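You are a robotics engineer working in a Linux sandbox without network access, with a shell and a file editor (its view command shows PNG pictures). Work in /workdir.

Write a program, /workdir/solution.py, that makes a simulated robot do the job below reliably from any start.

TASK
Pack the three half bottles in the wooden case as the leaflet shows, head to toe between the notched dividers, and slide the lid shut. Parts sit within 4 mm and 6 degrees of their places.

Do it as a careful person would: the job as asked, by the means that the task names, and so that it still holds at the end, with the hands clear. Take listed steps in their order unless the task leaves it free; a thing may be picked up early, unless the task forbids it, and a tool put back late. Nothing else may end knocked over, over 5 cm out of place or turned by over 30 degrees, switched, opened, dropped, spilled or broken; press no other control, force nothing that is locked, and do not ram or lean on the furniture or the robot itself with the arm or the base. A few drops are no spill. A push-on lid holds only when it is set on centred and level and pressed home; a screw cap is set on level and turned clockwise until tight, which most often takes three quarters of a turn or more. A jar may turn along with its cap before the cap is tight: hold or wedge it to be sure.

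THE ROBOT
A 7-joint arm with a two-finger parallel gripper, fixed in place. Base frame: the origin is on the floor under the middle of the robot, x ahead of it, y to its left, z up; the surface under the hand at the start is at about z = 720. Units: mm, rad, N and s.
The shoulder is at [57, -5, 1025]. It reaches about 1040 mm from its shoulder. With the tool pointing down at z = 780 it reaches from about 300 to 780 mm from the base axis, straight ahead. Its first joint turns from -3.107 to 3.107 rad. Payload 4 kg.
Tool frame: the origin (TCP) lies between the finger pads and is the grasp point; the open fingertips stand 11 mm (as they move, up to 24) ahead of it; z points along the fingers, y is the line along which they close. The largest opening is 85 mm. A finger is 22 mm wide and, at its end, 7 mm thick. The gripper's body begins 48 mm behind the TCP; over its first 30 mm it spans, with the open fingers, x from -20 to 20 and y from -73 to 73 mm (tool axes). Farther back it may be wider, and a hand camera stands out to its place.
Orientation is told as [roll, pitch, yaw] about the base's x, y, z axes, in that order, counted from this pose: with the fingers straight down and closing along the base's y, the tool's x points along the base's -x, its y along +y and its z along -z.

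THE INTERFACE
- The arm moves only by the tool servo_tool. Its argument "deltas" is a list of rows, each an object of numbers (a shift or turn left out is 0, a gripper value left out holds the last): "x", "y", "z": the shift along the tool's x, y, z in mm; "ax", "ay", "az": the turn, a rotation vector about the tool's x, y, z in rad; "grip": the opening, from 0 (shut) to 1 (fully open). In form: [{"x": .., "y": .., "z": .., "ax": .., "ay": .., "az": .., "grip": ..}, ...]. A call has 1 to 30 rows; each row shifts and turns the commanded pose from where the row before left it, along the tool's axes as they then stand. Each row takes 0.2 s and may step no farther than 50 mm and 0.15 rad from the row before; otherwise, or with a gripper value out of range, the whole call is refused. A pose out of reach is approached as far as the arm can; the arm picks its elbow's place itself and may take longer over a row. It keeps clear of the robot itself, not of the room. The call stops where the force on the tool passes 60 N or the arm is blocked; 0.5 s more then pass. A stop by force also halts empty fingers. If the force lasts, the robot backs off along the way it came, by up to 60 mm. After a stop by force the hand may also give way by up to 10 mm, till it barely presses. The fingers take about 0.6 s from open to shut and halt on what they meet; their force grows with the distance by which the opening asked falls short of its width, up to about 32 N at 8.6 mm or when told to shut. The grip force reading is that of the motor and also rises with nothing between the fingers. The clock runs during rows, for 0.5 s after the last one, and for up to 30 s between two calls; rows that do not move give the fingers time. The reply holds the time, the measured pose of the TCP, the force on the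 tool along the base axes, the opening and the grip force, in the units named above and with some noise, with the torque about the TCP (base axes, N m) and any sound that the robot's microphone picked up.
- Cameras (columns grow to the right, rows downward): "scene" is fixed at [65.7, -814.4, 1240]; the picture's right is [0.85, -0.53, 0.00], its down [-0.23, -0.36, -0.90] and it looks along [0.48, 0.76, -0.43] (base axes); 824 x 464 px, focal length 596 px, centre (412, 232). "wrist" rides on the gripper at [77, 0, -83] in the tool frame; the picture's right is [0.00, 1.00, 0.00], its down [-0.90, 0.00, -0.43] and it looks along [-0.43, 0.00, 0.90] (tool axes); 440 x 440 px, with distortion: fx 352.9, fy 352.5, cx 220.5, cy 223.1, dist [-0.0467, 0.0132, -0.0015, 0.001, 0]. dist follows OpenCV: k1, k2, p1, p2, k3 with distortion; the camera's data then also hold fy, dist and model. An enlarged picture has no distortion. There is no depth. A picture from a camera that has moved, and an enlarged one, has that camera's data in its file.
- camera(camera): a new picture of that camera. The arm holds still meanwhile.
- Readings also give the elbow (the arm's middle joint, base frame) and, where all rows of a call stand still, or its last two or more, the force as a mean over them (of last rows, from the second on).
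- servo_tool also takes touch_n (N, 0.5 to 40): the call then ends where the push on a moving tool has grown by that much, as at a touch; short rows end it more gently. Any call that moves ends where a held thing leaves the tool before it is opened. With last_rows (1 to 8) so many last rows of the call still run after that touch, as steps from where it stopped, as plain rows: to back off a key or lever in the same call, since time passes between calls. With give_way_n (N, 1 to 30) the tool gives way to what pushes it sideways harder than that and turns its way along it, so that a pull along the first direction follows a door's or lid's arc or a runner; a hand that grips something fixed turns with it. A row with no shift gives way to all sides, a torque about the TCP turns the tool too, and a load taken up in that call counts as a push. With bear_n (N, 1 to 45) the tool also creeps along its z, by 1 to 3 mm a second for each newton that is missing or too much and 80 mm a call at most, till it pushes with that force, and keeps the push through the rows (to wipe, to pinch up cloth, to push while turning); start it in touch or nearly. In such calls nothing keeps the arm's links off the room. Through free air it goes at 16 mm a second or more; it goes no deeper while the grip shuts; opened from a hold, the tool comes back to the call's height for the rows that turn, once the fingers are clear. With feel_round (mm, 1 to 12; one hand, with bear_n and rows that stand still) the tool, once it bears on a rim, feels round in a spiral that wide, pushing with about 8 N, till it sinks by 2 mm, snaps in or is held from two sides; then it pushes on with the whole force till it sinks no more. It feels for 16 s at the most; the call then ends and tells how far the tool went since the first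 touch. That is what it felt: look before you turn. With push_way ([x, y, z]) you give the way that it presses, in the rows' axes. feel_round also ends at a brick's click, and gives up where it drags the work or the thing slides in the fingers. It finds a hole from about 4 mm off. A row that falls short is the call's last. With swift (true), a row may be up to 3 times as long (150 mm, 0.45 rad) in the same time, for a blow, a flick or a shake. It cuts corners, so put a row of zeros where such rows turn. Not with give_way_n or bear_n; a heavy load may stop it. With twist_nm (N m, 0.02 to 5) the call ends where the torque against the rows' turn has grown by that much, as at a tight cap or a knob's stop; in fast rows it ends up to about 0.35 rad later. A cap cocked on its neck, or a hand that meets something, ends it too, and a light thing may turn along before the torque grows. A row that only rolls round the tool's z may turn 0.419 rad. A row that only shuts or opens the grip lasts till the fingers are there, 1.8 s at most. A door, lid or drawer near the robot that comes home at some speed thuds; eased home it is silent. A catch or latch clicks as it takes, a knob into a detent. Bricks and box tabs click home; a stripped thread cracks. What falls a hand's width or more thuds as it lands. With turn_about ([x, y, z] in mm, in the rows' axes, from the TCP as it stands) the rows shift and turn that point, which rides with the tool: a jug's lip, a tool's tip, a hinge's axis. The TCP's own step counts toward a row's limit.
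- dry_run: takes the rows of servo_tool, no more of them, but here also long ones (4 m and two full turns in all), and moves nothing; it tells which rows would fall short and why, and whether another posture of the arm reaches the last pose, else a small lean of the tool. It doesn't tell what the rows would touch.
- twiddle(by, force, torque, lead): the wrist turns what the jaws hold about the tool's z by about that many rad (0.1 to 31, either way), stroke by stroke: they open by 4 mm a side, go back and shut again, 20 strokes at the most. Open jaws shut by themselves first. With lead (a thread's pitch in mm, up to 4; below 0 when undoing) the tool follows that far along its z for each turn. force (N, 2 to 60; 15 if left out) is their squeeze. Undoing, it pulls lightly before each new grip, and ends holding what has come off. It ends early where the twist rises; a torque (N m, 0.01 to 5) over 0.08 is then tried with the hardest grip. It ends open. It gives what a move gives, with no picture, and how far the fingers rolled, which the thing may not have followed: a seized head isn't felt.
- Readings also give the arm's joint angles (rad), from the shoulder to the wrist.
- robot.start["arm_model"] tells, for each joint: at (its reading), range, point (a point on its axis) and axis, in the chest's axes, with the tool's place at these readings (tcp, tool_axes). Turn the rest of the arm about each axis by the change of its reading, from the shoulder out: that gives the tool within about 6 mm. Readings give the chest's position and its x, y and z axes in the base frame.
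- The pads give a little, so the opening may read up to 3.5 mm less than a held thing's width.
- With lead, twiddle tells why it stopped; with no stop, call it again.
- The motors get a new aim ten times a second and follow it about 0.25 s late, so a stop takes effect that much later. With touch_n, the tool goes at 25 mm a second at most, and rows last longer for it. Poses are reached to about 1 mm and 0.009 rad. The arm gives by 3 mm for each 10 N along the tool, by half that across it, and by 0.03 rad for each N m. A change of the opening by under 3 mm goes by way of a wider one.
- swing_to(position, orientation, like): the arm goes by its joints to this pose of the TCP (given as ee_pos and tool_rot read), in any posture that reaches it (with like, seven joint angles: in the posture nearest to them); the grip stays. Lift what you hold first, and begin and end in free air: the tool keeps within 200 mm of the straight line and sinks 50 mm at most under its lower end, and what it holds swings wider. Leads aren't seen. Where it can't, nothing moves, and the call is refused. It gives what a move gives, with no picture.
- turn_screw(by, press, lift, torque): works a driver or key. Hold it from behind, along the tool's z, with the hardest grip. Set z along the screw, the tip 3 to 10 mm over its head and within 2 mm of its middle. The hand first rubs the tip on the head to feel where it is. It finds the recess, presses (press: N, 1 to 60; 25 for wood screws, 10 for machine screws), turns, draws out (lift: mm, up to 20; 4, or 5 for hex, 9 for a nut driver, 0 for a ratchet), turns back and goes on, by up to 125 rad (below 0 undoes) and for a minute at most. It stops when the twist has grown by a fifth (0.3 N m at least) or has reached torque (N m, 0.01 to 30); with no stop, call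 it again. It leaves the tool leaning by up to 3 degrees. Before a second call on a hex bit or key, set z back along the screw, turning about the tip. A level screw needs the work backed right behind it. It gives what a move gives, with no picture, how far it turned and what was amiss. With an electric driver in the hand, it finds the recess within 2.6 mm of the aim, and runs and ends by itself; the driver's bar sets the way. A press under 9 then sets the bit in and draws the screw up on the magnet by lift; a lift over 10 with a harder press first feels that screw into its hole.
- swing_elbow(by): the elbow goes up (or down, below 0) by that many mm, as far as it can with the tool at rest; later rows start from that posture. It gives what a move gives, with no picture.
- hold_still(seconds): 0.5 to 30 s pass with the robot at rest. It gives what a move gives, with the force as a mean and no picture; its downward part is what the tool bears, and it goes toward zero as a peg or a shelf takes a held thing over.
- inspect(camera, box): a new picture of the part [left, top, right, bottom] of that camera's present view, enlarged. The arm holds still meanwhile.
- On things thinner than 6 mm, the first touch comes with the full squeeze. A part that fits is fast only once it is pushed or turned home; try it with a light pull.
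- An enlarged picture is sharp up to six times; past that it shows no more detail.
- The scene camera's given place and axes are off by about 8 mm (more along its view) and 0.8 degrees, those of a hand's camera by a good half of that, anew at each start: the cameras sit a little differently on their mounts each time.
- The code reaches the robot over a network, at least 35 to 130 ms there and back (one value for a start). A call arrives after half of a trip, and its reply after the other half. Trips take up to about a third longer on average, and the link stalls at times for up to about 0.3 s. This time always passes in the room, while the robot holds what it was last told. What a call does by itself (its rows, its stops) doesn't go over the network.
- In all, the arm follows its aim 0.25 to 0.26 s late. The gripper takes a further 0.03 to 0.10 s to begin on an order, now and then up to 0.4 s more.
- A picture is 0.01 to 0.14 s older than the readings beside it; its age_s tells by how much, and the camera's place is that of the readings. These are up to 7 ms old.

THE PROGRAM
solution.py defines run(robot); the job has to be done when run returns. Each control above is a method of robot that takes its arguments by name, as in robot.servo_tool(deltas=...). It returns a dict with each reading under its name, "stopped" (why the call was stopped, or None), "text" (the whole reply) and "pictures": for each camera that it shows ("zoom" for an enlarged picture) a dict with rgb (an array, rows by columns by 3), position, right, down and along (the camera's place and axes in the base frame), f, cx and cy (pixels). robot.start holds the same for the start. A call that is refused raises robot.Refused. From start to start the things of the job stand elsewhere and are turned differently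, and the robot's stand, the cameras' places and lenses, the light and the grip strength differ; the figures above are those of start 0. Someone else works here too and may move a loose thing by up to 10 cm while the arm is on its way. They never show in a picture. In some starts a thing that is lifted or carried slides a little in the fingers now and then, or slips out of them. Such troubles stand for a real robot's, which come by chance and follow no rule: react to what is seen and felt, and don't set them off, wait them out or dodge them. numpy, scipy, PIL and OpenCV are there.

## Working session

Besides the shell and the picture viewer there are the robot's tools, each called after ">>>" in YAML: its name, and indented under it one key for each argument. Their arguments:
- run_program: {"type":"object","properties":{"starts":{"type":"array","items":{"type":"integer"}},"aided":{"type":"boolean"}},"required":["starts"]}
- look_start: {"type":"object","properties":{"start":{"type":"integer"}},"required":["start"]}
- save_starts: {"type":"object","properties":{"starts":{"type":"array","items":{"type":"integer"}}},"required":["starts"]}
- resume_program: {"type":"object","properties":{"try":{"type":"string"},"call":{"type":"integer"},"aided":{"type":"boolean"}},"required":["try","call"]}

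Start 0 reads:
time: 0.0
ee_pos: [509.0, 48.7, 1032.6]
tool_rot: [0.0, 0.0, 0.0]
wrist_force: [-0.6, -0.5, 0.5]
torque: [0.02, 0.0, -0.03]
width: 85.0
grip_force: 0.1
joint angles: [-0.559, 0.604, -1.162, 1.436, 0.553, 1.457, 2.543]
elbow: [253.3, -131.3, 1374.5]
chest position: [-0.0, -0.0, 1024.7]
chest axes: [[1.0, -0.0002, 0.0], [0.0002, 1.0, 0.0], [0.0, 0.0, 1.0]]
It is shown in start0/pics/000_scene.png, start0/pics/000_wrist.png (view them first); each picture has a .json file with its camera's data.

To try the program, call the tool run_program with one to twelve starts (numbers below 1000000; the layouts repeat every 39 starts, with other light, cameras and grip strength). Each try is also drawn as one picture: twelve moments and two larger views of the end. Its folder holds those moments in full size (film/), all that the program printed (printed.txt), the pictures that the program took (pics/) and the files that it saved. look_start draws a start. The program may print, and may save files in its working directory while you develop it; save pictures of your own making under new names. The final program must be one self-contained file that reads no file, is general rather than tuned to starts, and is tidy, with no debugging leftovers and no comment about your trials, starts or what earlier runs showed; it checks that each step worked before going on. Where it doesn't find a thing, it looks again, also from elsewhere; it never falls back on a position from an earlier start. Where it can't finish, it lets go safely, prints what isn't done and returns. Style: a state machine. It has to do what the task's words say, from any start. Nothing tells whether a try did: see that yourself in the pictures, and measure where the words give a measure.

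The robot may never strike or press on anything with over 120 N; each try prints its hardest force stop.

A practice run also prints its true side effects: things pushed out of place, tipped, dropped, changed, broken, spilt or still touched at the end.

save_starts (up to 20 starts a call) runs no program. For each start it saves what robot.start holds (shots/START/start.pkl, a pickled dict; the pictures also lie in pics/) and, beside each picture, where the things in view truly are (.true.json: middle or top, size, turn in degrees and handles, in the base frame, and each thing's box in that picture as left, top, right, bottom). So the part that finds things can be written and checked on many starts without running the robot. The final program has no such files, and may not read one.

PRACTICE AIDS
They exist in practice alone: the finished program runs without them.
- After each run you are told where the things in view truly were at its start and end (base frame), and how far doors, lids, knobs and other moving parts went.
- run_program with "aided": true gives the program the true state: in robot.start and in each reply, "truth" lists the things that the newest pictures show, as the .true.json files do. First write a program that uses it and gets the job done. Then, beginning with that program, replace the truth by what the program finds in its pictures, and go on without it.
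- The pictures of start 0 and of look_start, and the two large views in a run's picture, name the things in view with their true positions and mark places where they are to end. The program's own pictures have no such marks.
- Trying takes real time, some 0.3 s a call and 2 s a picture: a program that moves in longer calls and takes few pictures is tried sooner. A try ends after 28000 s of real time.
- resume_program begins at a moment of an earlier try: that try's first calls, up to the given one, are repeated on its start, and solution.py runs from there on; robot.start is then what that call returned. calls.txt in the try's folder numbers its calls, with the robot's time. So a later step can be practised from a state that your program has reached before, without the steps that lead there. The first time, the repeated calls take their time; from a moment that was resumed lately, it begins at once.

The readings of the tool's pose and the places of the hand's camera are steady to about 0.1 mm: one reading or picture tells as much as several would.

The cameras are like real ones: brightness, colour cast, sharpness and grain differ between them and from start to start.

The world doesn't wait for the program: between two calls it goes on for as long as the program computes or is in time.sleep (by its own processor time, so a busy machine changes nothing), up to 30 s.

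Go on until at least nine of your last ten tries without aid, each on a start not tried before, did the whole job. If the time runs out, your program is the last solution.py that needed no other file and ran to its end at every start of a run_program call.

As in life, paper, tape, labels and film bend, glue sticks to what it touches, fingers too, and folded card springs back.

```bash
cd /workdir; ls -laR . | head -50; cat start0/pics/*.json; nproc; free -g; python3 -c "import cv2, scipy, numpy; print(cv2.__version__, scipy.__version__, numpy.__version__)"; python3 --version
```

```text
.:
total 16
drwxr-xr-x  4 agent agent 4096 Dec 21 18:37 .
drwxr-xr-x 22 root  root  4096 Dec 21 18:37 ..
drwxr-xr-x  2 agent agent 4096 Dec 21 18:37 pics
drwxr-xr-x  3 agent agent 4096 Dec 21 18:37 start0

./pics:
total 8
drwxr-xr-x 2 agent agent 4096 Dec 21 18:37 .
drwxr-xr-x 4 agent agent 4096 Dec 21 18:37 ..

./start0:
total 12
drwxr-xr-x 3 agent agent 4096 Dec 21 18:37 .
drwxr-xr-x 4 agent agent 4096 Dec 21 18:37 ..
drwxr-xr-x 2 agent agent 4096 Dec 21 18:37 pics

./start0/pics:
total 780
drwxr-xr-x 2 agent agent   4096 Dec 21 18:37 .
drwxr-xr-x 3 agent agent   4096 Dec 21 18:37 ..
-rw-r--r-- 1 agent agent    195 Jan  1  1970 000_scene.json
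-rw-r--r-- 1 agent agent 536984 Jan  1  1970 000_scene.png
-rw-r--r-- 1 agent agent    271 Jan  1  1970 000_wrist.json
-rw-r--r-- 1 agent agent 240233 Jan  1  1970 000_wrist.png
{"position": [65.7, -814.4, 1240.0], "right": [0.8461, -0.533, 0.0], "down": [-0.2283, -0.3625, -0.9036], "along": [0.4816, 0.7645, -0.4284], "f": 595.9, "cx": 412.0, "cy": 232.0, "age_s": 0.071}{"position": [432.5, 49.0, 1115.9], "right": [0.0006, 1.0, -0.0015], "down": [0.9026, 0.0001, 0.4305], "along": [0.4305, -0.0016, -0.9026], "f": 352.9, "cx": 220.5, "cy": 223.1, "fy": 352.5, "dist": [-0.0467, 0.0132, -0.0015, 0.001, 0], "model": "radial", "age_s": 0.031}2
               total        used        free      shared  buff/cache   available
Mem:               3           0           3           0           0           3
Swap:              0           0           0
4.12.0 1.16.1 2.3.5
Python 3.13.15
```

View /workdir/start0/pics/000_scene.png

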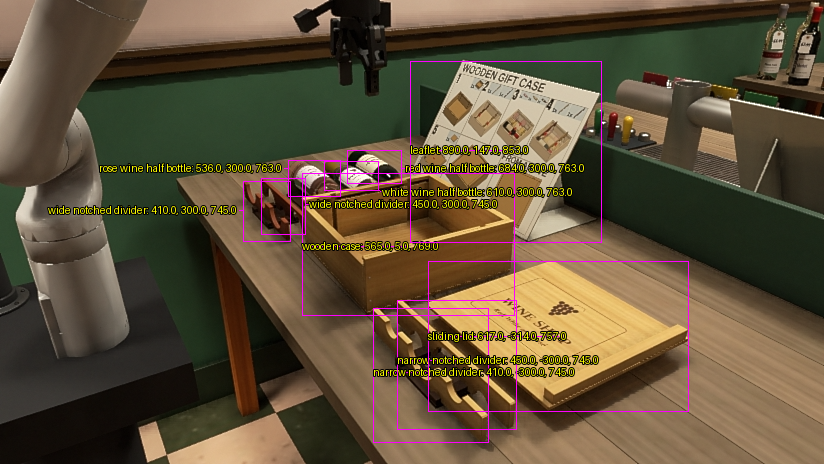

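View /workdir/start0/pics/000_wrist.png

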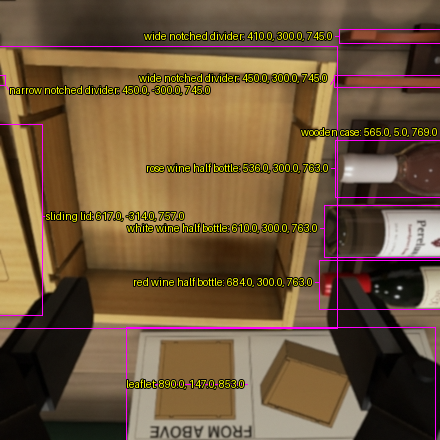

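>>> save_starts:
  starts: [0,1,2,3,4,5,6,7,8,9,10,11,12,13,14,15,16,17,18,19]

```text
shots/0: start.pkl, pics/000_scene.true.json, pics/000_wrist.true.json
shots/1: start.pkl, pics/000_scene.true.json, pics/000_wrist.true.json
shots/2: start.pkl, pics/000_scene.true.json, pics/000_wrist.true.json
shots/3: start.pkl, pics/000_scene.true.json, pics/000_wrist.true.json
shots/4: start.pkl, pics/000_scene.true.json, pics/000_wrist.true.json
shots/5: start.pkl, pics/000_scene.true.json, pics/000_wrist.true.json
shots/6: start.pkl, pics/000_scene.true.json, pics/000_wrist.true.json
shots/7: start.pkl, pics/000_scene.true.json, pics/000_wrist.true.json
shots/8: start.pkl, pics/000_scene.true.json, pics/000_wrist.true.json
shots/9: start.pkl, pics/000_scene.true.json, pics/000_wrist.true.json
shots/10: start.pkl, pics/000_scene.true.json, pics/000_wrist.true.json
shots/11: start.pkl, pics/000_scene.true.json, pics/000_wrist.true.json
shots/12: start.pkl, pics/000_scene.true.json, pics/000_wrist.true.json
shots/13: start.pkl, pics/000_scene.true.json, pics/000_wrist.true.json
shots/14: start.pkl, pics/000_scene.true.json, pics/000_wrist.true.json
shots/15: start.pkl, pics/000_scene.true.json, pics/000_wrist.true.json
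shots/16: start.pkl, pics/000_scene.true.json, pics/000_wrist.true.json
shots/17: start.pkl, pics/000_scene.true.json, pics/000_wrist.true.json
shots/18: start.pkl, pics/000_scene.true.json, pics/000_wrist.true.json
shots/19: start.pkl, pics/000_scene.true.json, pics/000_wrist.true.json
```

```bash
cd /workdir; ls -la shots/0 shots/0/pics; cat shots/0/pics/000_scene.true.json; echo; cat shots/0/pics/000_wrist.true.json; python3 -c "
import pickle
d=pickle.load(open('shots/0/start.pkl','rb'))
for k,v in d.items():
    if k=='pictures':
        for c,p in v.items(): print(c,{a:(b.shape if a=='rgb' else b) for a,b in p.items()})
    else: print(k,v)
"
```

```text
shots/0:
total 1704
drwxr-xr-x  3 agent agent    4096 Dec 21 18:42 .
drwxr-xr-x 22 agent agent    4096 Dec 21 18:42 ..
drwxr-xr-x  2 agent agent    4096 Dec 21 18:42 pics
-rw-r--r--  1 agent agent 1730589 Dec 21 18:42 start.pkl

shots/0/pics:
total 784
drwxr-xr-x 2 agent agent   4096 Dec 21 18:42 .
drwxr-xr-x 3 agent agent   4096 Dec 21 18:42 ..
-rw-r--r-- 1 agent agent    195 Jan  1  1970 000_scene.json
-rw-r--r-- 1 agent agent 546099 Jan  1  1970 000_scene.png
-rw-r--r-- 1 agent agent   1808 Jan  1  1970 000_scene.true.json
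-rw-r--r-- 1 agent agent    271 Jan  1  1970 000_wrist.json
-rw-r--r-- 1 agent agent 228730 Jan  1  1970 000_wrist.png
-rw-r--r-- 1 agent agent   1767 Jan  1  1970 000_wrist.true.json
{"time_s": 0.0, "things": [{"name": "wooden case", "centre": [565.0, 5.0, 769.0], "size": [274.0, 270.0, 98.0], "yaw": 178.0, "tilt": 0, "foot_top_z": [720.0, 817.0], "box": [302, 173, 514, 315]}, {"name": "wide notched divider", "centre": [410.0, 300.0, 745.0], "size": [254.0, 8.0, 38.0], "yaw": -90.0, "tilt": 0, "foot_top_z": [726.0, 764.0], "box": [243, 181, 290, 241]}, {"name": "wide notched divider", "centre": [450.0, 300.0, 745.0], "size": [254.0, 8.0, 38.0], "yaw": -90.0, "tilt": 180, "foot_top_z": [726.0, 764.0], "box": [261, 178, 305, 234]}, {"name": "narrow notched divider", "centre": [410.0, -300.0, 745.0], "size": [254.0, 8.0, 38.0], "yaw": -90.0, "tilt": 0, "foot_top_z": [726.0, 764.0], "box": [373, 308, 488, 442]}, {"name": "narrow notched divider", "centre": [450.0, -300.0, 745.0], "size": [254.0, 8.0, 38.0], "yaw": -90.0, "tilt": 180, "foot_top_z": [726.0, 764.0], "box": [397, 300, 516, 429]}, {"name": "red wine half bottle", "centre": [684.0, 300.0, 763.0], "size": [60.0, 60.0, 240.0], "yaw": 180.0, "tilt": 90, "foot_top_z": [733.0, 793.0], "box": [347, 150, 401, 183]}, {"name": "white wine half bottle", "centre": [610.0, 300.0, 763.0], "size": [60.0, 60.0, 240.0], "yaw": 0.0, "tilt": 90, "foot_top_z": [733.0, 793.0], "box": [324, 161, 378, 190]}, {"name": "rose wine half bottle", "centre": [536.0, 300.0, 763.0], "size": [60.0, 60.0, 240.0], "yaw": 180.0, "tilt": 90, "foot_top_z": [733.0, 793.0], "box": [288, 160, 340, 196]}, {"name": "sliding lid", "centre": [617.0, -314.0, 757.0], "size": [261.0, 254.0, 22.0], "yaw": -90.0, "tilt": 0, "foot_top_z": [746.0, 768.0], "box":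 [428, 261, 688, 411]}, {"name": "leaflet", "centre": [890.0, 147.0, 853.0], "size": [420.0, 193.0, 265.0], "yaw": -90.0, "tilt": 0, "foot_top_z": [720.0, 985.0], "box": [410, 61, 601, 242]}]}
{"time_s": 0.0, "things": [{"name": "wooden case", "centre": [565.0, 5.0, 769.0], "size": [274.0, 270.0, 98.0], "yaw": 178.0, "tilt": 0, "foot_top_z": [720.0, 817.0], "box": [-3, 46, 337, 328]}, {"name": "wide notched divider", "centre": [410.0, 300.0, 745.0], "size": [254.0, 8.0, 38.0], "yaw": -90.0, "tilt": 0, "foot_top_z": [726.0, 764.0], "box": [339, 29, 445, 43]}, {"name": "wide notched divider", "centre": [450.0, 300.0, 745.0], "size": [254.0, 8.0, 38.0], "yaw": -90.0, "tilt": 180, "foot_top_z": [726.0, 764.0], "box": [334, 75, 445, 87]}, {"name": "narrow notched divider", "centre": [410.0, -300.0, 745.0], "size": [254.0, 8.0, 38.0], "yaw": -90.0, "tilt": 0, "foot_top_z": [726.0, 764.0]}, {"name": "narrow notched divider", "centre": [450.0, -300.0, 745.0], "size": [254.0, 8.0, 38.0], "yaw": -90.0, "tilt": 180, "foot_top_z": [726.0, 764.0], "box": [-3, 75, 5, 85]}, {"name": "red wine half bottle", "centre": [684.0, 300.0, 763.0], "size": [60.0, 60.0, 240.0], "yaw": 180.0, "tilt": 90, "foot_top_z": [733.0, 793.0], "box": [319, 260, 446, 309]}, {"name": "white wine half bottle", "centre": [610.0, 300.0, 763.0], "size": [60.0, 60.0, 240.0], "yaw": 0.0, "tilt": 90, "foot_top_z": [733.0, 793.0], "box": [324, 205, 446, 257]}, {"name": "rose wine half bottle", "centre": [536.0, 300.0, 763.0], "size": [60.0, 60.0, 240.0], "yaw": 180.0, "tilt": 90, "foot_top_z": [733.0, 793.0], "box": [335, 140, 446, 197]}, {"name": "sliding lid", "centre": [617.0, -314.0, 757.0], "size": [261.0, 254.0, 22.0], "yaw": -90.0, "tilt": 0, "foot_top_z": [746.0, 768.0], "box": [-4, 124, 42, 315]}, {"name": "leaflet",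 "centre": [890.0, 147.0, 853.0], "size": [420.0, 193.0, 265.0], "yaw": -90.0, "tilt": 0, "foot_top_z": [720.0, 985.0], "box": [126, 327, 435, 447]}]}stopped None
text time: 0.0
ee_pos: [509.0, 48.7, 1032.6]
tool_rot: [0.0, 0.0, 0.0]
wrist_force: [-0.6, -0.5, 0.5]
torque: [0.02, 0.0, -0.03]
width: 85.0
grip_force: 0.1
joint angles: [-0.559, 0.604, -1.162, 1.436, 0.553, 1.457, 2.543]
elbow: [253.3, -131.3, 1374.5]
chest position: [-0.0, -0.0, 1024.7]
chest axes: [[1.0, -0.0002, 0.0], [0.0002, 1.0, 0.0], [0.0, 0.0, 1.0]]
time 0.0
ee_pos [509.0, 48.7, 1032.6]
tool_rot [0.0, 0.0, 0.0]
wrist_force [-0.6, -0.5, 0.5]
torque [0.02, 0.0, -0.03]
width 85.0
grip_force 0.1
joint angles [-0.559, 0.604, -1.162, 1.436, 0.553, 1.457, 2.543]
elbow [253.3, -131.3, 1374.5]
chest position [-0.0, -0.0, 1024.7]
chest axes [[1.0, -0.0002, 0.0], [0.0002, 1.0, 0.0], [0.0, 0.0, 1.0]]
scene {'position': array([  65.7, -814.4, 1240. ]), 'right': array([ 0.8461, -0.533 ,  0.    ]), 'down': array([-0.2283, -0.3625, -0.9036]), 'along': array([ 0.4816,  0.7645, -0.4284]), 'f': 595.9, 'cx': 412.0, 'cy': 232.0, 'age_s': 0.071, 'rgb': (464, 824, 3)}
wrist {'position': array([ 432.5,   49. , 1115.9]), 'right': array([ 6.0e-04,  1.0e+00, -1.5e-03]), 'down': array([9.026e-01, 1.000e-04, 4.305e-01]), 'along': array([ 0.4305, -0.0016, -0.9026]), 'f': 352.9, 'cx': 220.5, 'cy': 223.1, 'fy': 352.5, 'dist': array([-0.0467,  0.0132, -0.0015,  0.001 ,  0.    ]), 'model': 'radial', 'age_s': 0.031, 'rgb': (440, 440, 3)}
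arm_model {'at': [-0.5592, 0.60406, -1.16239, 1.4371, 0.5524, 1.45683, 2.54382], 'range': [[-3.05433, 3.05433], [-2.19911, 2.19911], [-3.05433, 3.05433], [0.03491, 2.53073], [-3.05433, 3.05433], [-2.04204, 2.04204], [-3.05433, 3.05433]], 'point': [[60.0, 0.0, -128.4], [57.1, -4.6, 0.0], [155.1, -73.3, 173.2], [253.6, -132.0, 349.6], [422.1, -10.8, 329.2], [509.0, 48.6, 317.2], [508.9, 48.7, 149.7]], 'axis': [[0.0, 0.0, 1.0], [0.5304, 0.8477, 0.0], [-0.4815, 0.3013, -0.823], [-0.4296, 0.7374, 0.5213], [-0.8213, -0.559, 0.1139], [-0.5627, 0.8267, -0.0001], [0.0, 0.0001, 1.0]], 'slides': [False, False, False, False, False, False, False], 'tcp': [508.9, 48.7, 7.7], 'tool_axes': [[-1.0, 0.0002, 0.0], [0.0002, 1.0, -0.0001], [0.0, -0.0001, -1.0]]}
```

```bash
cd /workdir; python3 -c "
import json,pickle
for s in range(20):
    t=json.load(open(f'shots/{s}/pics/000_scene.true.json'))
    d=pickle.load(open(f'shots/{s}/start.pkl','rb'))
    print(s,d['ee_pos'],d['tool_rot'],d['pictures']['scene']['position'],d['pictures']['scene']['f'],d['pictures']['wrist']['f'],d['chest position'])
    for x in t['things']: print('   ',x['name'],x['centre'],x['size'],x['yaw'],x['tilt'],x['foot_top_z'])
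" | head -230
python3 -c "
from PIL import Image
for k in range(2):
    im=Image.new('RGB',(824*2,464*3))
    for i in range(6):
        im.paste(Image.open(f'/workdir/shots/{k*6+i}/pics/000_scene.png'),(824*(i%2),464*(i//2)))
    im.save(f'/tmp/m{k}.png')
"
```

```text
0 [509.0, 48.7, 1032.6] [0.0, 0.0, 0.0] [  65.7 -814.4 1240. ] 595.9 352.9 [-0.0, -0.0, 1024.7]
    wooden case [565.0, 5.0, 769.0] [274.0, 270.0, 98.0] 178.0 0 [720.0, 817.0]
    wide notched divider [410.0, 300.0, 745.0] [254.0, 8.0, 38.0] -90.0 0 [726.0, 764.0]
    wide notched divider [450.0, 300.0, 745.0] [254.0, 8.0, 38.0] -90.0 180 [726.0, 764.0]
    narrow notched divider [410.0, -300.0, 745.0] [254.0, 8.0, 38.0] -90.0 0 [726.0, 764.0]
    narrow notched divider [450.0, -300.0, 745.0] [254.0, 8.0, 38.0] -90.0 180 [726.0, 764.0]
    red wine half bottle [684.0, 300.0, 763.0] [60.0, 60.0, 240.0] 180.0 90 [733.0, 793.0]
    white wine half bottle [610.0, 300.0, 763.0] [60.0, 60.0, 240.0] 0.0 90 [733.0, 793.0]
    rose wine half bottle [536.0, 300.0, 763.0] [60.0, 60.0, 240.0] 180.0 90 [733.0, 793.0]
    sliding lid [617.0, -314.0, 757.0] [261.0, 254.0, 22.0] -90.0 0 [746.0, 768.0]
    leaflet [890.0, 147.0, 853.0] [420.0, 193.0, 265.0] -90.0 0 [720.0, 985.0]
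1 [543.3, 3.7, 997.5] [0.0, 0.0, 0.0] [ 294.8   46.3 1873.5] 625.8 352.9 [-0.1, -0.1, 1024.7]
    wooden case [589.0, 56.0, 769.0] [274.0, 270.0, 98.0] -93.0 0 [720.0, 817.0]
    wide notched divider [410.0, 350.0, 745.0] [254.0, 8.0, 38.0] -90.0 0 [726.0, 764.0]
    wide notched divider [450.0, 350.0, 745.0] [254.0, 8.0, 38.0] -90.0 180 [726.0, 764.0]
    narrow notched divider [410.0, -250.0, 745.0] [254.0, 8.0, 38.0] -90.0 0 [726.0, 764.0]
    narrow notched divider [450.0, -250.0, 745.0] [254.0, 8.0, 38.0] -90.0 180 [726.0, 764.0]
    red wine half bottle [684.0, 350.0, 763.0] [60.0, 60.0, 240.0] 180.0 90 [733.0, 793.0]
    white wine half bottle [610.0, 350.0, 763.0] [60.0, 60.0, 240.0] 0.0 90 [733.0, 793.0]
    rose wine half bottle [536.0, 350.0, 763.0] [60.0, 60.0, 240.0] 180.0 90 [733.0, 793.0]
    sliding lid [617.0, -264.0, 757.0] [261.0, 254.0, 22.0] -90.0 0 [746.0, 768.0]
    leaflet [869.0, 136.0, 853.0] [420.0, 193.0, 265.0] -94.0 0 [720.0, 985.0]
2 [540.0, 62.2, 1002.8] [0.0, 0.0, 0.0] [ -403.9 -1843.2  1526.6] 637.4 352.9 [0.1, -0.0, 1024.9]
    wooden case [685.0, 51.0, 769.0] [274.0, 270.0, 98.0] -95.0 0 [720.0, 817.0]
    wide notched divider [510.0, 350.0, 745.0] [254.0, 8.0, 38.0] -90.0 0 [726.0, 764.0]
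    wide notched divider [550.0, 350.0, 745.0] [254.0, 8.0, 38.0] -90.0 180 [726.0, 764.0]
    narrow notched divider [510.0, -250.0, 745.0] [254.0, 8.0, 38.0] -90.0 0 [726.0, 764.0]
    narrow notched divider [550.0, -250.0, 745.0] [254.0, 8.0, 38.0] -90.0 180 [726.0, 764.0]
    red wine half bottle [784.0, 350.0, 763.0] [60.0, 60.0, 240.0] 180.0 90 [733.0, 793.0]
    white wine half bottle [710.0, 350.0, 763.0] [60.0, 60.0, 240.0] 0.0 90 [733.0, 793.0]
    rose wine half bottle [636.0, 350.0, 763.0] [60.0, 60.0, 240.0] 180.0 90 [733.0, 793.0]
    sliding lid [717.0, -264.0, 757.0] [261.0, 254.0, 22.0] -90.0 0 [746.0, 768.0]
3 [311.3, -291.9, 1071.3] [0.0, 0.0, 0.0] [-221.9 -982.5 1374.1] 637.4 352.9 [0.0, 0.1, 1024.7]
    wooden case [555.0, -2.0, 769.0] [274.0, 270.0, 98.0] -96.0 0 [720.0, 817.0]
    wide notched divider [460.0, 300.0, 745.0] [254.0, 8.0, 38.0] -90.0 0 [726.0, 764.0]
    wide notched divider [500.0, 300.0, 745.0] [254.0, 8.0, 38.0] -90.0 180 [726.0, 764.0]
    narrow notched divider [460.0, -300.0, 745.0] [254.0, 8.0, 38.0] -90.0 0 [726.0, 764.0]
    narrow notched divider [500.0, -300.0, 745.0] [254.0, 8.0, 38.0] -90.0 180 [726.0, 764.0]
    red wine half bottle [734.0, 300.0, 763.0] [60.0, 60.0, 240.0] 180.0 90 [733.0, 793.0]
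    white wine half bottle [660.0, 300.0, 763.0] [60.0, 60.0, 240.0] 0.0 90 [733.0, 793.0]
    rose wine half bottle [586.0, 300.0, 763.0] [60.0, 60.0, 240.0] 180.0 90 [733.0, 793.0]
    sliding lid [667.0, -314.0, 757.0] [261.0, 254.0, 22.0] -90.0 0 [746.0, 768.0]
4 [488.2, 239.0, 1060.0] [0.0, 0.0, 0.0] [ 124.  -738.7 1204.2] 613.7 352.9 [-0.1, -0.0, 1024.9]
    wooden case [612.0, 96.0, 769.0] [274.0, 270.0, 98.0] -87.0 0 [720.0, 817.0]
    wide notched divider [460.0, 400.0, 745.0] [254.0, 8.0, 38.0] -90.0 0 [726.0, 764.0]
    wide notched divider [500.0, 400.0, 745.0] [254.0, 8.0, 38.0] -90.0 180 [726.0, 764.0]
    narrow notched divider [460.0, -200.0, 745.0] [254.0, 8.0, 38.0] -90.0 0 [726.0, 764.0]
    narrow notched divider [500.0, -200.0, 745.0] [254.0, 8.0, 38.0] -90.0 180 [726.0, 764.0]
    red wine half bottle [734.0, 400.0, 763.0] [60.0, 60.0, 240.0] 180.0 90 [733.0, 793.0]
    white wine half bottle [660.0, 400.0, 763.0] [60.0, 60.0, 240.0] 0.0 90 [733.0, 793.0]
    rose wine half bottle [586.0, 400.0, 763.0] [60.0, 60.0, 240.0] 180.0 90 [733.0, 793.0]
    sliding lid [667.0, -214.0, 757.0] [261.0, 254.0, 22.0] -90.0 0 [746.0, 768.0]
5 [357.0, -339.8, 1025.4] [0.0, 0.0, 0.0] [-395.3 -826.5 1235.4] 637.4 352.9 [-0.1, 0.1, 1024.8]
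    wooden case [613.0, 8.0, 769.0] [274.0, 270.0, 98.0] -94.0 0 [720.0, 817.0]
    wide notched divider [510.0, 300.0, 745.0] [254.0, 8.0, 38.0] -90.0 0 [726.0, 764.0]
    wide notched divider [550.0, 300.0, 745.0] [254.0, 8.0, 38.0] -90.0 180 [726.0, 764.0]
    narrow notched divider [510.0, -300.0, 745.0] [254.0, 8.0, 38.0] -90.0 0 [726.0, 764.0]
    narrow notched divider [550.0, -300.0, 745.0] [254.0, 8.0, 38.0] -90.0 180 [726.0, 764.0]
    red wine half bottle [784.0, 300.0, 763.0] [60.0, 60.0, 240.0] 180.0 90 [733.0, 793.0]
    white wine half bottle [710.0, 300.0, 763.0] [60.0, 60.0, 240.0] 0.0 90 [733.0, 793.0]
    rose wine half bottle [636.0, 300.0, 763.0] [60.0, 60.0, 240.0] 180.0 90 [733.0, 793.0]
    sliding lid [717.0, -314.0, 757.0] [261.0, 254.0, 22.0] -90.0 0 [746.0, 768.0]
6 [331.0, 325.4, 1041.3] [0.0, 0.0, 0.0] [  -17.3 -1056.7  1424.7] 637.4 352.9 [0.2, 0.1, 1024.8]
    wooden case [559.0, 54.0, 769.0] [274.0, 270.0, 98.0] -94.0 0 [720.0, 817.0]
    wide notched divider [460.0, 350.0, 745.0] [254.0, 8.0, 38.0] -90.0 0 [726.0, 764.0]
    wide notched divider [500.0, 350.0, 745.0] [254.0, 8.0, 38.0] -90.0 180 [726.0, 764.0]
    narrow notched divider [460.0, -250.0, 745.0] [254.0, 8.0, 38.0] -90.0 0 [726.0, 764.0]
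    narrow notched divider [500.0, -250.0, 745.0] [254.0, 8.0, 38.0] -90.0 180 [726.0, 764.0]
    red wine half bottle [734.0, 350.0, 763.0] [60.0, 60.0, 240.0] 180.0 90 [733.0, 793.0]
    white wine half bottle [660.0, 350.0, 763.0] [60.0, 60.0, 240.0] 0.0 90 [733.0, 793.0]
    rose wine half bottle [586.0, 350.0, 763.0] [60.0, 60.0, 240.0] 180.0 90 [733.0, 793.0]
    sliding lid [667.0, -264.0, 757.0] [261.0, 254.0, 22.0] -90.0 0 [746.0, 768.0]
7 [427.5, 169.7, 1091.8] [0.0, 0.0, 0.0] [ 9.0000e-01 -8.0290e+02  1.1814e+03] 633.9 352.9 [-0.0, -0.1, 1024.7]
    wooden case [551.0, 5.0, 769.0] [274.0, 270.0, 98.0] -91.0 0 [720.0, 817.0]
    wide notched divider [410.0, 300.0, 745.0] [254.0, 8.0, 38.0] -90.0 0 [726.0, 764.0]
    wide notched divider [450.0, 300.0, 745.0] [254.0, 8.0, 38.0] -90.0 180 [726.0, 764.0]
    narrow notched divider [410.0, -300.0, 745.0] [254.0, 8.0, 38.0] -90.0 0 [726.0, 764.0]
    narrow notched divider [450.0, -300.0, 745.0] [254.0, 8.0, 38.0] -90.0 180 [726.0, 764.0]
    red wine half bottle [684.0, 300.0, 763.0] [60.0, 60.0, 240.0] 180.0 90 [733.0, 793.0]
    white wine half bottle [610.0, 300.0, 763.0] [60.0, 60.0, 240.0] 0.0 90 [733.0, 793.0]
    rose wine half bottle [536.0, 300.0, 763.0] [60.0, 60.0, 240.0] 180.0 90 [733.0, 793.0]
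    sliding lid [617.0, -314.0, 757.0] [261.0, 254.0, 22.0] -90.0 0 [746.0, 768.0]
8 [456.0, -59.0, 1033.4] [0.0, 0.0, -0.002] [   96.2 -1142.7  1399.8] 637.4 352.9 [0.0, 0.0, 1024.9]
    wooden case [687.0, -6.0, 769.0] [274.0, 270.0, 98.0] -93.0 0 [720.0, 817.0]
    wide notched divider [510.0, 300.0, 745.0] [254.0, 8.0, 38.0] -90.0 0 [726.0, 764.0]
    wide notched divider [550.0, 300.0, 745.0] [254.0, 8.0, 38.0] -90.0 180 [726.0, 764.0]
    narrow notched divider [510.0, -300.0, 745.0] [254.0, 8.0, 38.0] -90.0 0 [726.0, 764.0]
    narrow notched divider [550.0, -300.0, 745.0] [254.0, 8.0, 38.0] -90.0 180 [726.0, 764.0]
    red wine half bottle [784.0, 300.0, 763.0] [60.0, 60.0, 240.0] 180.0 90 [733.0, 793.0]
    white wine half bottle [710.0, 300.0, 763.0] [60.0, 60.0, 240.0] 0.0 90 [733.0, 793.0]
    rose wine half bottle [636.0, 300.0, 763.0] [60.0, 60.0, 240.0] 180.0 90 [733.0, 793.0]
    sliding lid [717.0, -314.0, 757.0] [261.0, 254.0, 22.0] -90.0 0 [746.0, 768.0]
9 [325.4, -340.8, 1001.3] [0.0, 0.0, 0.0] [-171.5 -705.2 1115.9] 637.4 352.9 [0.0, -0.1, 1024.9]
    wooden case [541.0, -7.0, 769.0] [274.0, 270.0, 98.0] -96.0 0 [720.0, 817.0]
    wide notched divider [410.0, 300.0, 745.0] [254.0, 8.0, 38.0] -90.0 0 [726.0, 764.0]
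    wide notched divider [450.0, 300.0, 745.0] [254.0, 8.0, 38.0] -90.0 180 [726.0, 764.0]
    narrow notched divider [410.0, -300.0, 745.0] [254.0, 8.0, 38.0] -90.0 0 [726.0, 764.0]
    narrow notched divider [450.0, -300.0, 745.0] [254.0, 8.0, 38.0] -90.0 180 [726.0, 764.0]
    red wine half bottle [684.0, 300.0, 763.0] [60.0, 60.0, 240.0] 180.0 90 [733.0, 793.0]
    white wine half bottle [610.0, 300.0, 763.0] [60.0, 60.0, 240.0] 0.0 90 [733.0, 793.0]
    rose wine half bottle [536.0, 300.0, 763.0] [60.0, 60.0, 240.0] 180.0 90 [733.0, 793.0]
    sliding lid [617.0, -314.0, 757.0] [261.0, 254.0, 22.0] -90.0 0 [746.0, 768.0]
10 [457.8, -76.8, 1075.4] [0.0, 0.0, 0.0] [ 195.8 -724.4 1196.2] 606.1 352.9 [-0.1, -0.2, 1024.7]
    wooden case [622.0, 152.0, 769.0] [274.0, 270.0, 98.0] -96.0 0 [720.0, 817.0]
    wide notched divider [460.0, 450.0, 745.0] [254.0, 8.0, 38.0] -90.0 0 [726.0, 764.0]
    wide notched divider [500.0, 450.0, 745.0] [254.0, 8.0, 38.0] -90.0 180 [726.0, 764.0]
    narrow notched divider [460.0, -150.0, 745.0] [254.0, 8.0, 38.0] -90.0 0 [726.0, 764.0]
    narrow notched divider [500.0, -150.0, 745.0] [254.0, 8.0, 38.0] -90.0 180 [726.0, 764.0]
    red wine half bottle [734.0, 450.0, 763.0] [60.0, 60.0, 240.0] 180.0 90 [733.0, 793.0]
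    white wine half bottle [660.0, 450.0, 763.0] [60.0, 60.0, 240.0] 0.0 90 [733.0, 793.0]
    rose wine half bottle [586.0, 450.0, 763.0] [60.0, 60.0, 240.0] 180.0 90 [733.0, 793.0]
    sliding lid [667.0, -164.0, 757.0] [261.0, 254.0, 22.0] -90.0 0 [746.0, 768.0]
11 [458.2, 39.8, 1085.8] [0.0, 0.0, -0.002] [ 351.9 -924.2 1193.4] 597.2 352.9 [0.2, -0.0, 1024.8]
    wooden case [609.0, 2.0, 769.0] [274.0, 270.0, 98.0] -96.0 0 [720.0, 817.0]
    wide notched divider [460.0, 300.0, 745.0] [254.0, 8.0, 38.0] -90.0 0 [726.0, 764.0]
    wide notched divider [500.0, 300.0, 745.0] [254.0, 8.0, 38.0] -90.0 180 [726.0, 764.0]
    narrow notched divider [460.0, -300.0, 745.0] [254.0, 8.0, 38.0] -90.0 0 [726.0, 764.0]
    narrow notched divider [500.0, -300.0, 745.0] [254.0, 8.0, 38.0] -90.0 180 [726.0, 764.0]
    red wine half bottle [734.0, 300.0, 763.0] [60.0, 60.0, 240.0] 180.0 90 [733.0, 793.0]
    white wine half bottle [660.0, 300.0, 763.0] [60.0, 60.0, 240.0] 0.0 90 [733.0, 793.0]
    rose wine half bottle [586.0, 300.0, 763.0] [60.0, 60.0, 240.0] 180.0 90 [733.0, 793.0]
    sliding lid [667.0, -314.0, 757.0] [261.0, 254.0, 22.0] -90.0 0 [746.0, 768.0]
12 [401.4, 151.3, 1027.9] [0.002, 0.0, 0.0] [ 195.8 -825.2 1286.1] 566.5 352.9 [-0.1, 0.1, 1024.9]
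    wooden case [517.0, 62.0, 769.0] [274.0, 270.0, 98.0] -90.0 0 [720.0, 817.0]
    wide notched divider [360.0, 350.0, 745.0] [254.0, 8.0, 38.0] -90.0 0 [726.0, 764.0]
    wide notched divider [400.0, 350.0, 745.0] [254.0, 8.0, 38.0] -90.0 180 [726.0, 764.0]
    narrow notched divider [360.0, -250.0, 745.0] [254.0, 8.0, 38.0] -90.0 0 [726.0, 764.0]
    narrow notched divider [400.0, -250.0, 745.0] [254.0, 8.0, 38.0] -90.0 180 [726.0, 764.0]
    red wine half bottle [634.0, 350.0, 763.0] [60.0, 60.0, 240.0] 180.0 90 [733.0, 793.0]
    white wine half bottle [560.0, 350.0, 763.0] [60.0, 60.0, 240.0] 0.0 90 [733.0, 793.0]
    rose wine half bottle [486.0, 350.0, 763.0] [60.0, 60.0, 240.0] 180.0 90 [733.0, 793.0]
    sliding lid [567.0, -264.0, 757.0] [261.0, 254.0, 22.0] -90.0 0 [746.0, 768.0]
13 [483.3, 248.8, 1041.0] [0.0, 0.0, 0.0] [  -18.6 -1143.7  1280.6] 637.4 352.9 [0.0, 0.0, 1024.9]
    wooden case [627.0, -4.0, 769.0] [274.0, 270.0, 98.0] -87.0 0 [720.0, 817.0]
    wide notched divider [460.0, 300.0, 745.0] [254.0, 8.0, 38.0] -90.0 0 [726.0, 764.0]
    wide notched divider [500.0, 300.0, 745.0] [254.0, 8.0, 38.0] -90.0 180 [726.0, 764.0]
    narrow notched divider [460.0, -300.0, 745.0] [254.0, 8.0, 38.0] -90.0 0 [726.0, 764.0]
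    narrow notched divider [500.0, -300.0, 745.0] [254.0, 8.0, 38.0] -90.0 180 [726.0, 764.0]
    red wine half bottle [734.0, 300.0, 763.0] [60.0, 60.0, 240.0] 180.0 90 [733.0, 793.0]
    white wine half bottle [660.0, 300.0, 763.0] [60.0, 60.0, 240.0] 0.0 90 [733.0, 793.0]
    rose wine half bottle [586.0, 300.0, 763.0] [60.0, 60.0, 240.0] 180.0 90 [733.0, 793.0]
    sliding lid [667.0, -314.0, 757.0] [261.0, 254.0, 22.0] -90.0 0 [746.0, 768.0]
14 [455.2, -299.2, 1093.1] [0.0, 0.0, 0.0] [ -13.8 -744.9 1214.8] 634.6 352.9 [0.2, -0.2, 1024.8]
    wooden case [539.0, 52.0, 769.0] [274.0, 270.0, 98.0] -86.0 0 [720.0, 817.0]
    wide notched divider [410.0, 350.0, 745.0] [254.0, 8.0, 38.0] -90.0 0 [726.0, 764.0]
    wide notched divider [450.0, 350.0, 745.0] [254.0, 8.0, 38.0] -90.0 180 [726.0, 764.0]
    narrow notched divider [410.0, -250.0, 745.0] [254.0, 8.0, 38.0] -90.0 0 [726.0, 764.0]
    narrow notched divider [450.0, -250.0, 745.0] [254.0, 8.0, 38.0] -90.0 180 [726.0, 764.0]
    red wine half bottle [684.0, 350.0, 763.0] [60.0, 60.0, 240.0] 180.0 90 [733.0, 793.0]
    white wine half bottle [610.0, 350.0, 763.0] [60.0, 60.0, 240.0] 0.0 90 [733.0, 793.0]
    rose wine half bottle [536.0, 350.0, 763.0] [60.0, 60.0, 240.0] 180.0 90 [733.0, 793.0]
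    sliding lid [617.0, -264.0, 757.0] [261.0, 254.0, 22.0] -90.0 0 [746.0, 768.0]
15 [461.8, -201.7, 1032.1] [0.0, 0.0, 0.0] [  142.8 -1132.9  1196.1] 637.4 352.9 [0.2, 0.0, 1024.8]
    wooden case [597.0, 101.0, 769.0] [274.0, 270.0, 98.0] -92.0 0 [720.0, 817.0]
    wide notched divider [460.0, 400.0, 745.0] [254.0, 8.0, 38.0] -90.0 0 [726.0, 764.0]
    wide notched divider [500.0, 400.0, 745.0] [254.0, 8.0, 38.0] -90.0 180 [726.0, 764.0]
    narrow notched divider [460.0, -200.0, 745.0] [254.0, 8.0, 38.0] -90.0 0 [726.0, 764.0]
    narrow notched divider [500.0, -200.0, 745.0] [254.0, 8.0, 38.0] -90.0 180 [726.0, 764.0]
    red wine half bottle [734.0, 400.0, 763.0] [60.0, 60.0, 240.0] 180.0 90 [733.0, 793.0]
    white wine half bottle [660.0, 400.0, 763.0] [60.0, 60.0, 240.0] 0.0 90 [733.0, 793.0]
    rose wine half bottle [586.0, 400.0, 763.0] [60.0, 60.0, 240.0] 180.0 90 [733.0, 793.0]
    sliding lid [667.0, -214.0, 757.0] [261.0, 254.0, 22.0] -90.0 0 [746.0, 768.0]
16 [483.7, 125.0, 1011.2] [0.0, -0.002, 0.0] [ -182.3 -1010.2  1340.3] 637.4 352.9 [0.2, 0.1, 1024.7]
    wooden case [510.0, 48.0, 769.0] [274.0, 270.0, 98.0] -89.0 0 [720.0, 817.0]
    wide notched divider [410.0, 350.0, 745.0] [254.0, 8.0, 38.0] -90.0 0 [726.0, 764.0]
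    wide notched divider [450.0, 350.0, 745.0] [254.0, 8.0, 38.0] -90.0 180 [726.0, 764.0]
    narrow notched divider [410.0, -250.0, 745.0] [254.0, 8.0, 38.0] -90.0 0 [726.0, 764.0]
    narrow notched divider [450.0, -250.0, 745.0] [254.0, 8.0, 38.0] -90.0 180 [726.0, 764.0]
    red wine half bottle [684.0, 350.0, 763.0] [60.0, 60.0, 240.0] 180.0 90 [733.0, 793.0]
    white wine half bottle [610.0, 350.0, 763.0] [60.0, 60.0, 240.0] 0.0 90 [733.0, 793.0]
    rose wine half bottle [536.0, 350.0, 763.0] [60.0, 60.0, 240.0] 180.0 90 [733.0, 793.0]
    sliding lid [617.0, -264.0, 757.0] [261.0, 254.0, 22.0] -90.0 0 [746.0, 768.0]
17 [424.3, 177.2, 1049.6] [0.0, 0.0, 0.0] [ 260.3 -903.4 1310.4] 566.7 352.9 [0.0, 0.0, 1024.9]
    wooden case [624.0, -60.0, 769.0] [274.0, 270.0, 98.0] -94.0 0 [720.0, 817.0]
    wide notched divider [460.0, 250.0, 745.0] [254.0, 8.0, 38.0] -90.0 0 [726.0, 764.0]
    wide notched divider [500.0, 250.0, 745.0] [254.0, 8.0, 38.0] -90.0 180 [726.0, 764.0]
    narrow notched divider [460.0, -350.0, 745.0] [254.0, 8.0, 38.0] -90.0 0 [726.0, 764.0]
    narrow notched divider [500.0, -350.0, 745.0] [254.0, 8.0, 38.0] -90.0 180 [726.0, 764.0]
    red wine half bottle [734.0, 250.0, 763.0] [60.0, 60.0, 240.0] 180.0 90 [733.0, 793.0]
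    white wine half bottle [660.0, 250.0, 763.0] [60.0, 60.0, 240.0] 0.0 90 [733.0, 793.0]
    rose wine half bottle [586.0, 250.0, 763.0] [60.0, 60.0, 240.0] 180.0 90 [733.0, 793.0]
    sliding lid [667.0, -364.0, 757.0] [261.0, 254.0, 22.0] -90.0 0 [746.0, 768.0]
18 [518.6, -162.1, 1007.4] [0.0, 0.0, 0.0] [  32.5 -740.5 1221. ] 637.4 352.9 [0.0, 0.1, 1024.8]
    wooden case [598.0, 3.0, 769.0] [274.0, 270.0, 98.0] -86.0 0 [720.0, 817.0]
    wide notched divider [510.0, 300.0, 745.0] [254.0, 8.0, 38.0] -90.0 0 [726.0, 764.0]
    wide notched divider [550.0, 300.0, 745.0] [254.0, 8.0, 38.0] -90.0 180 [726.0, 764.0]
    narrow notched divider [510.0, -300.0, 745.0] [254.0, 8.0, 38.0] -90.0 0 [726.0, 764.0]
    narrow notched divider [550.0, -300.0, 745.0] [254.0, 8.0, 38.0] -90.0 180 [726.0, 764.0]
    red wine half bottle [784.0, 300.0, 763.0] [60.0, 60.0, 240.0] 180.0 90 [733.0, 793.0]
    white wine half bottle [710.0, 300.0, 763.0] [60.0, 60.0, 240.0] 0.0 90 [733.0, 793.0]
    rose wine half bottle [636.0, 300.0, 763.0] [60.0, 60.0, 240.0] 180.0 90 [733.0, 793.0]
    sliding lid [717.0, -314.0, 757.0] [261.0, 254.0, 22.0] -90.0 0 [746.0, 768.0]
19 [483.4, -248.5, 1010.4] [0.0, 0.0, 0.0] [  63.3 -689.9 1271. ] 631.3 352.9 [-0.0, 0.1, 1024.8]
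    wooden case [643.0, 45.0, 769.0] [274.0, 270.0, 98.0] -91.0 0 [720.0, 817.0]
    wide notched divider [510.0, 350.0, 745.0] [254.0, 8.0, 38.0] -90.0 0 [726.0, 764.0]
    wide notched divider [550.0, 350.0, 745.0] [254.0, 8.0, 38.0] -90.0 180 [726.0, 764.0]
    narrow notched divider [510.0, -250.0, 745.0] [254.0, 8.0, 38.0] -90.0 0 [726.0, 764.0]
    narrow notched divider [550.0, -250.0, 745.0] [254.0, 8.0, 38.0] -90.0 180 [726.0, 764.0]
    red wine half bottle [784.0, 350.0, 763.0] [60.0, 60.0, 240.0] 180.0 90 [733.0, 793.0]
    white wine half bottle [710.0, 350.0, 763.0] [60.0, 60.0, 240.0] 0.0 90 [733.0, 793.0]
    rose wine half bottle [636.0, 350.0, 763.0] [60.0, 60.0, 240.0] 180.0 90 [733.0, 793.0]
    sliding lid [717.0, -264.0, 757.0] [261.0, 254.0, 22.0] -90.0 0 [746.0, 768.0]
```

View /tmp/m0.png

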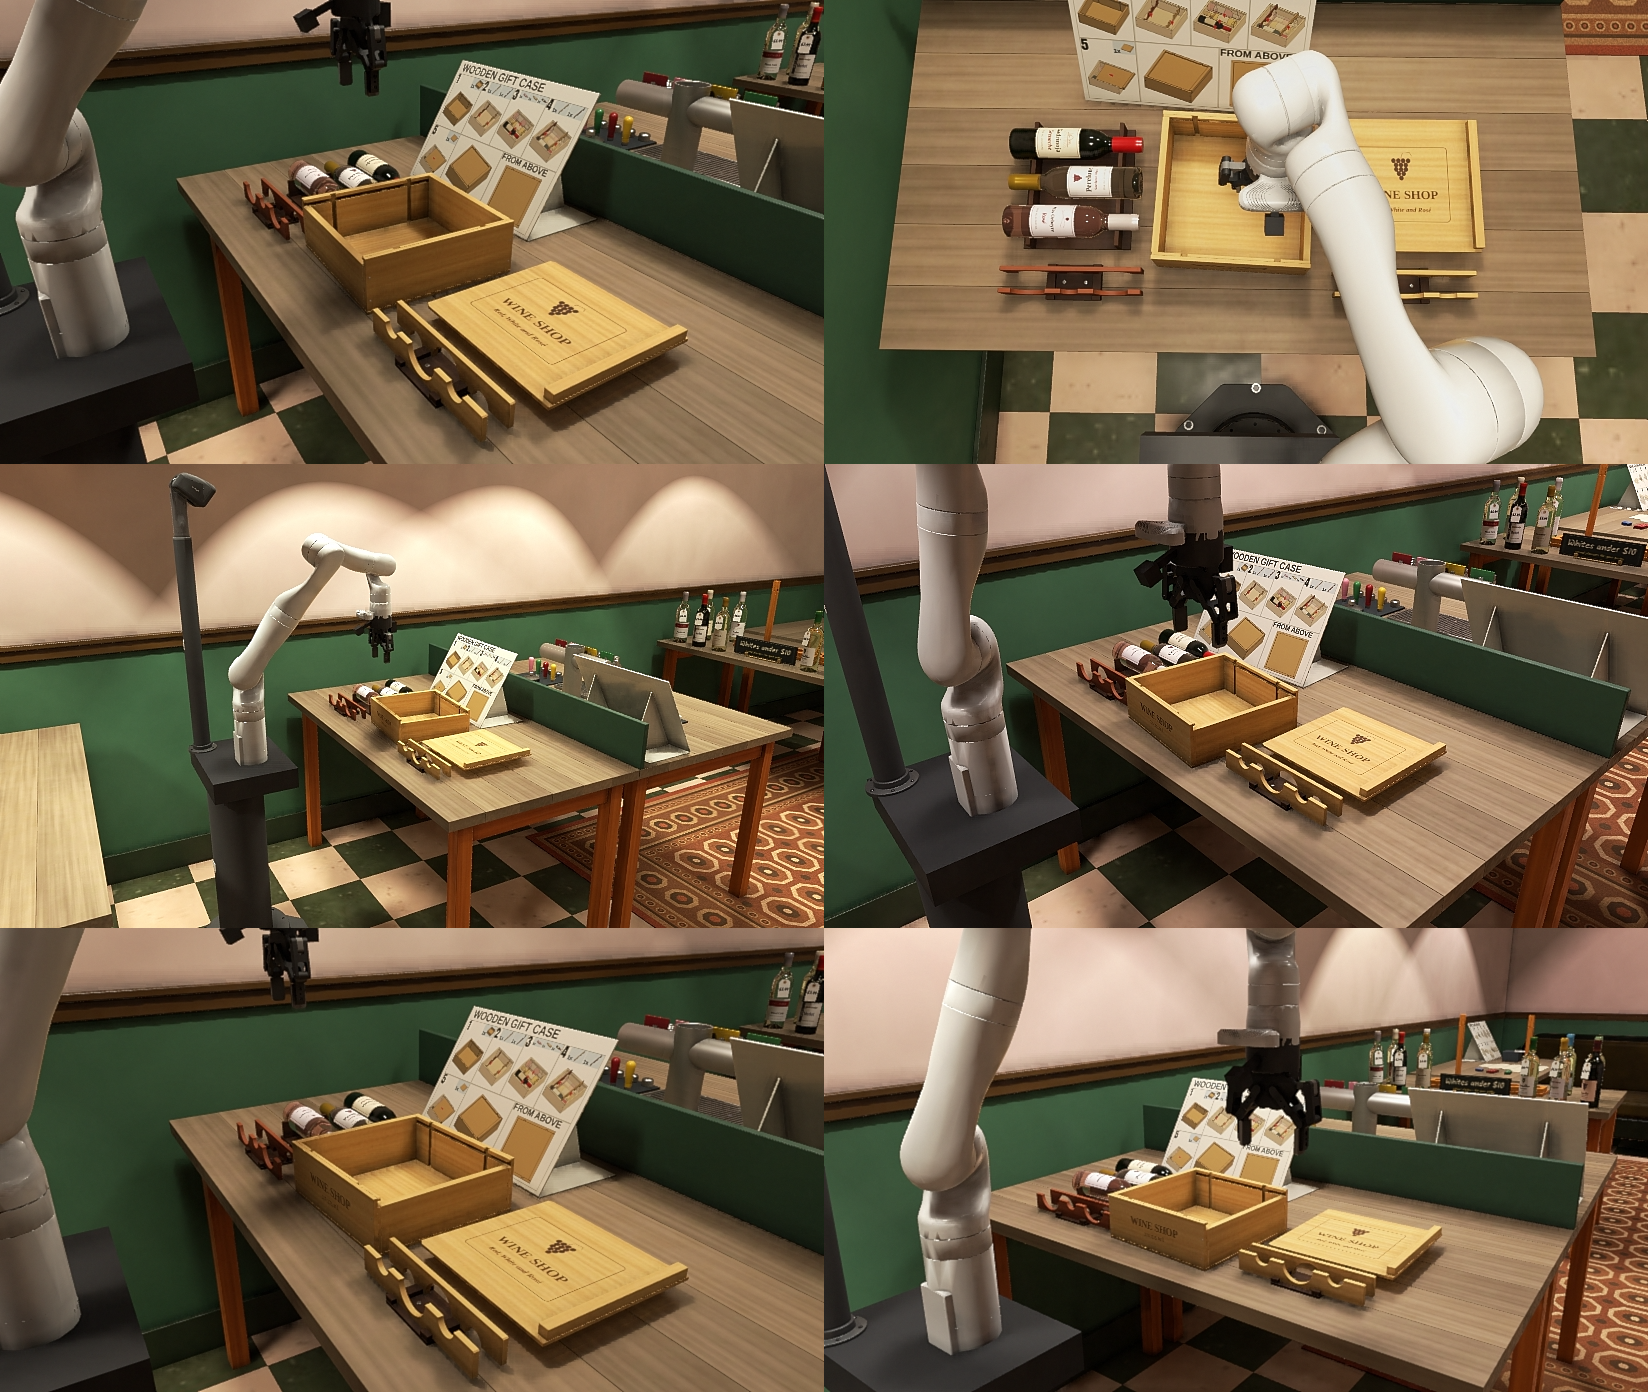

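>>> save_starts:
  starts: [20,21,22,23,24,25,26,27,28,29,30,31,32,33,34,35,36,37,38]

```text
shots/20: start.pkl, pics/000_scene.true.json, pics/000_wrist.true.json
shots/21: start.pkl, pics/000_scene.true.json, pics/000_wrist.true.json
shots/22: start.pkl, pics/000_scene.true.json, pics/000_wrist.true.json
shots/23: start.pkl, pics/000_scene.true.json, pics/000_wrist.true.json
shots/24: start.pkl, pics/000_scene.true.json, pics/000_wrist.true.json
shots/25: start.pkl, pics/000_scene.true.json, pics/000_wrist.true.json
shots/26: start.pkl, pics/000_scene.true.json, pics/000_wrist.true.json
shots/27: start.pkl, pics/000_scene.true.json, pics/000_wrist.true.json
shots/28: start.pkl, pics/000_scene.true.json, pics/000_wrist.true.json
shots/29: start.pkl, pics/000_scene.true.json, pics/000_wrist.true.json
shots/30: start.pkl, pics/000_scene.true.json, pics/000_wrist.true.json
shots/31: start.pkl, pics/000_scene.true.json, pics/000_wrist.true.json
shots/32: start.pkl, pics/000_scene.true.json, pics/000_wrist.true.json
shots/33: start.pkl, pics/000_scene.true.json, pics/000_wrist.true.json
shots/34: start.pkl, pics/000_scene.true.json, pics/000_wrist.true.json
shots/35: start.pkl, pics/000_scene.true.json, pics/000_wrist.true.json
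shots/36: start.pkl, pics/000_scene.true.json, pics/000_wrist.true.json
shots/37: start.pkl, pics/000_scene.true.json, pics/000_wrist.true.json
shots/38: start.pkl, pics/000_scene.true.json, pics/000_wrist.true.json
```

>>> look_start:
  start: 1

```text
time: 0.0
ee_pos: [543.3, 3.7, 997.5]
tool_rot: [0.0, 0.0, 0.0]
wrist_force: [-0.1, -0.1, 0.5]
torque: [-0.03, 0.02, -0.01]
width: 85.2
grip_force: 0.0
joint angles: [-0.515, 0.614, -0.911, 1.407, 0.485, 1.354, 2.731]
elbow: [262.3, -124.3, 1371.6]
chest position: [-0.1, -0.1, 1024.7]
chest axes: [[1.0, -0.0002, 0.0], [0.0002, 1.0, 0.0], [0.0, 0.0, 1.0]]
pictures: runs/003_start1/pics/000_scene.png, runs/003_start1/pics/000_wrist.png
```

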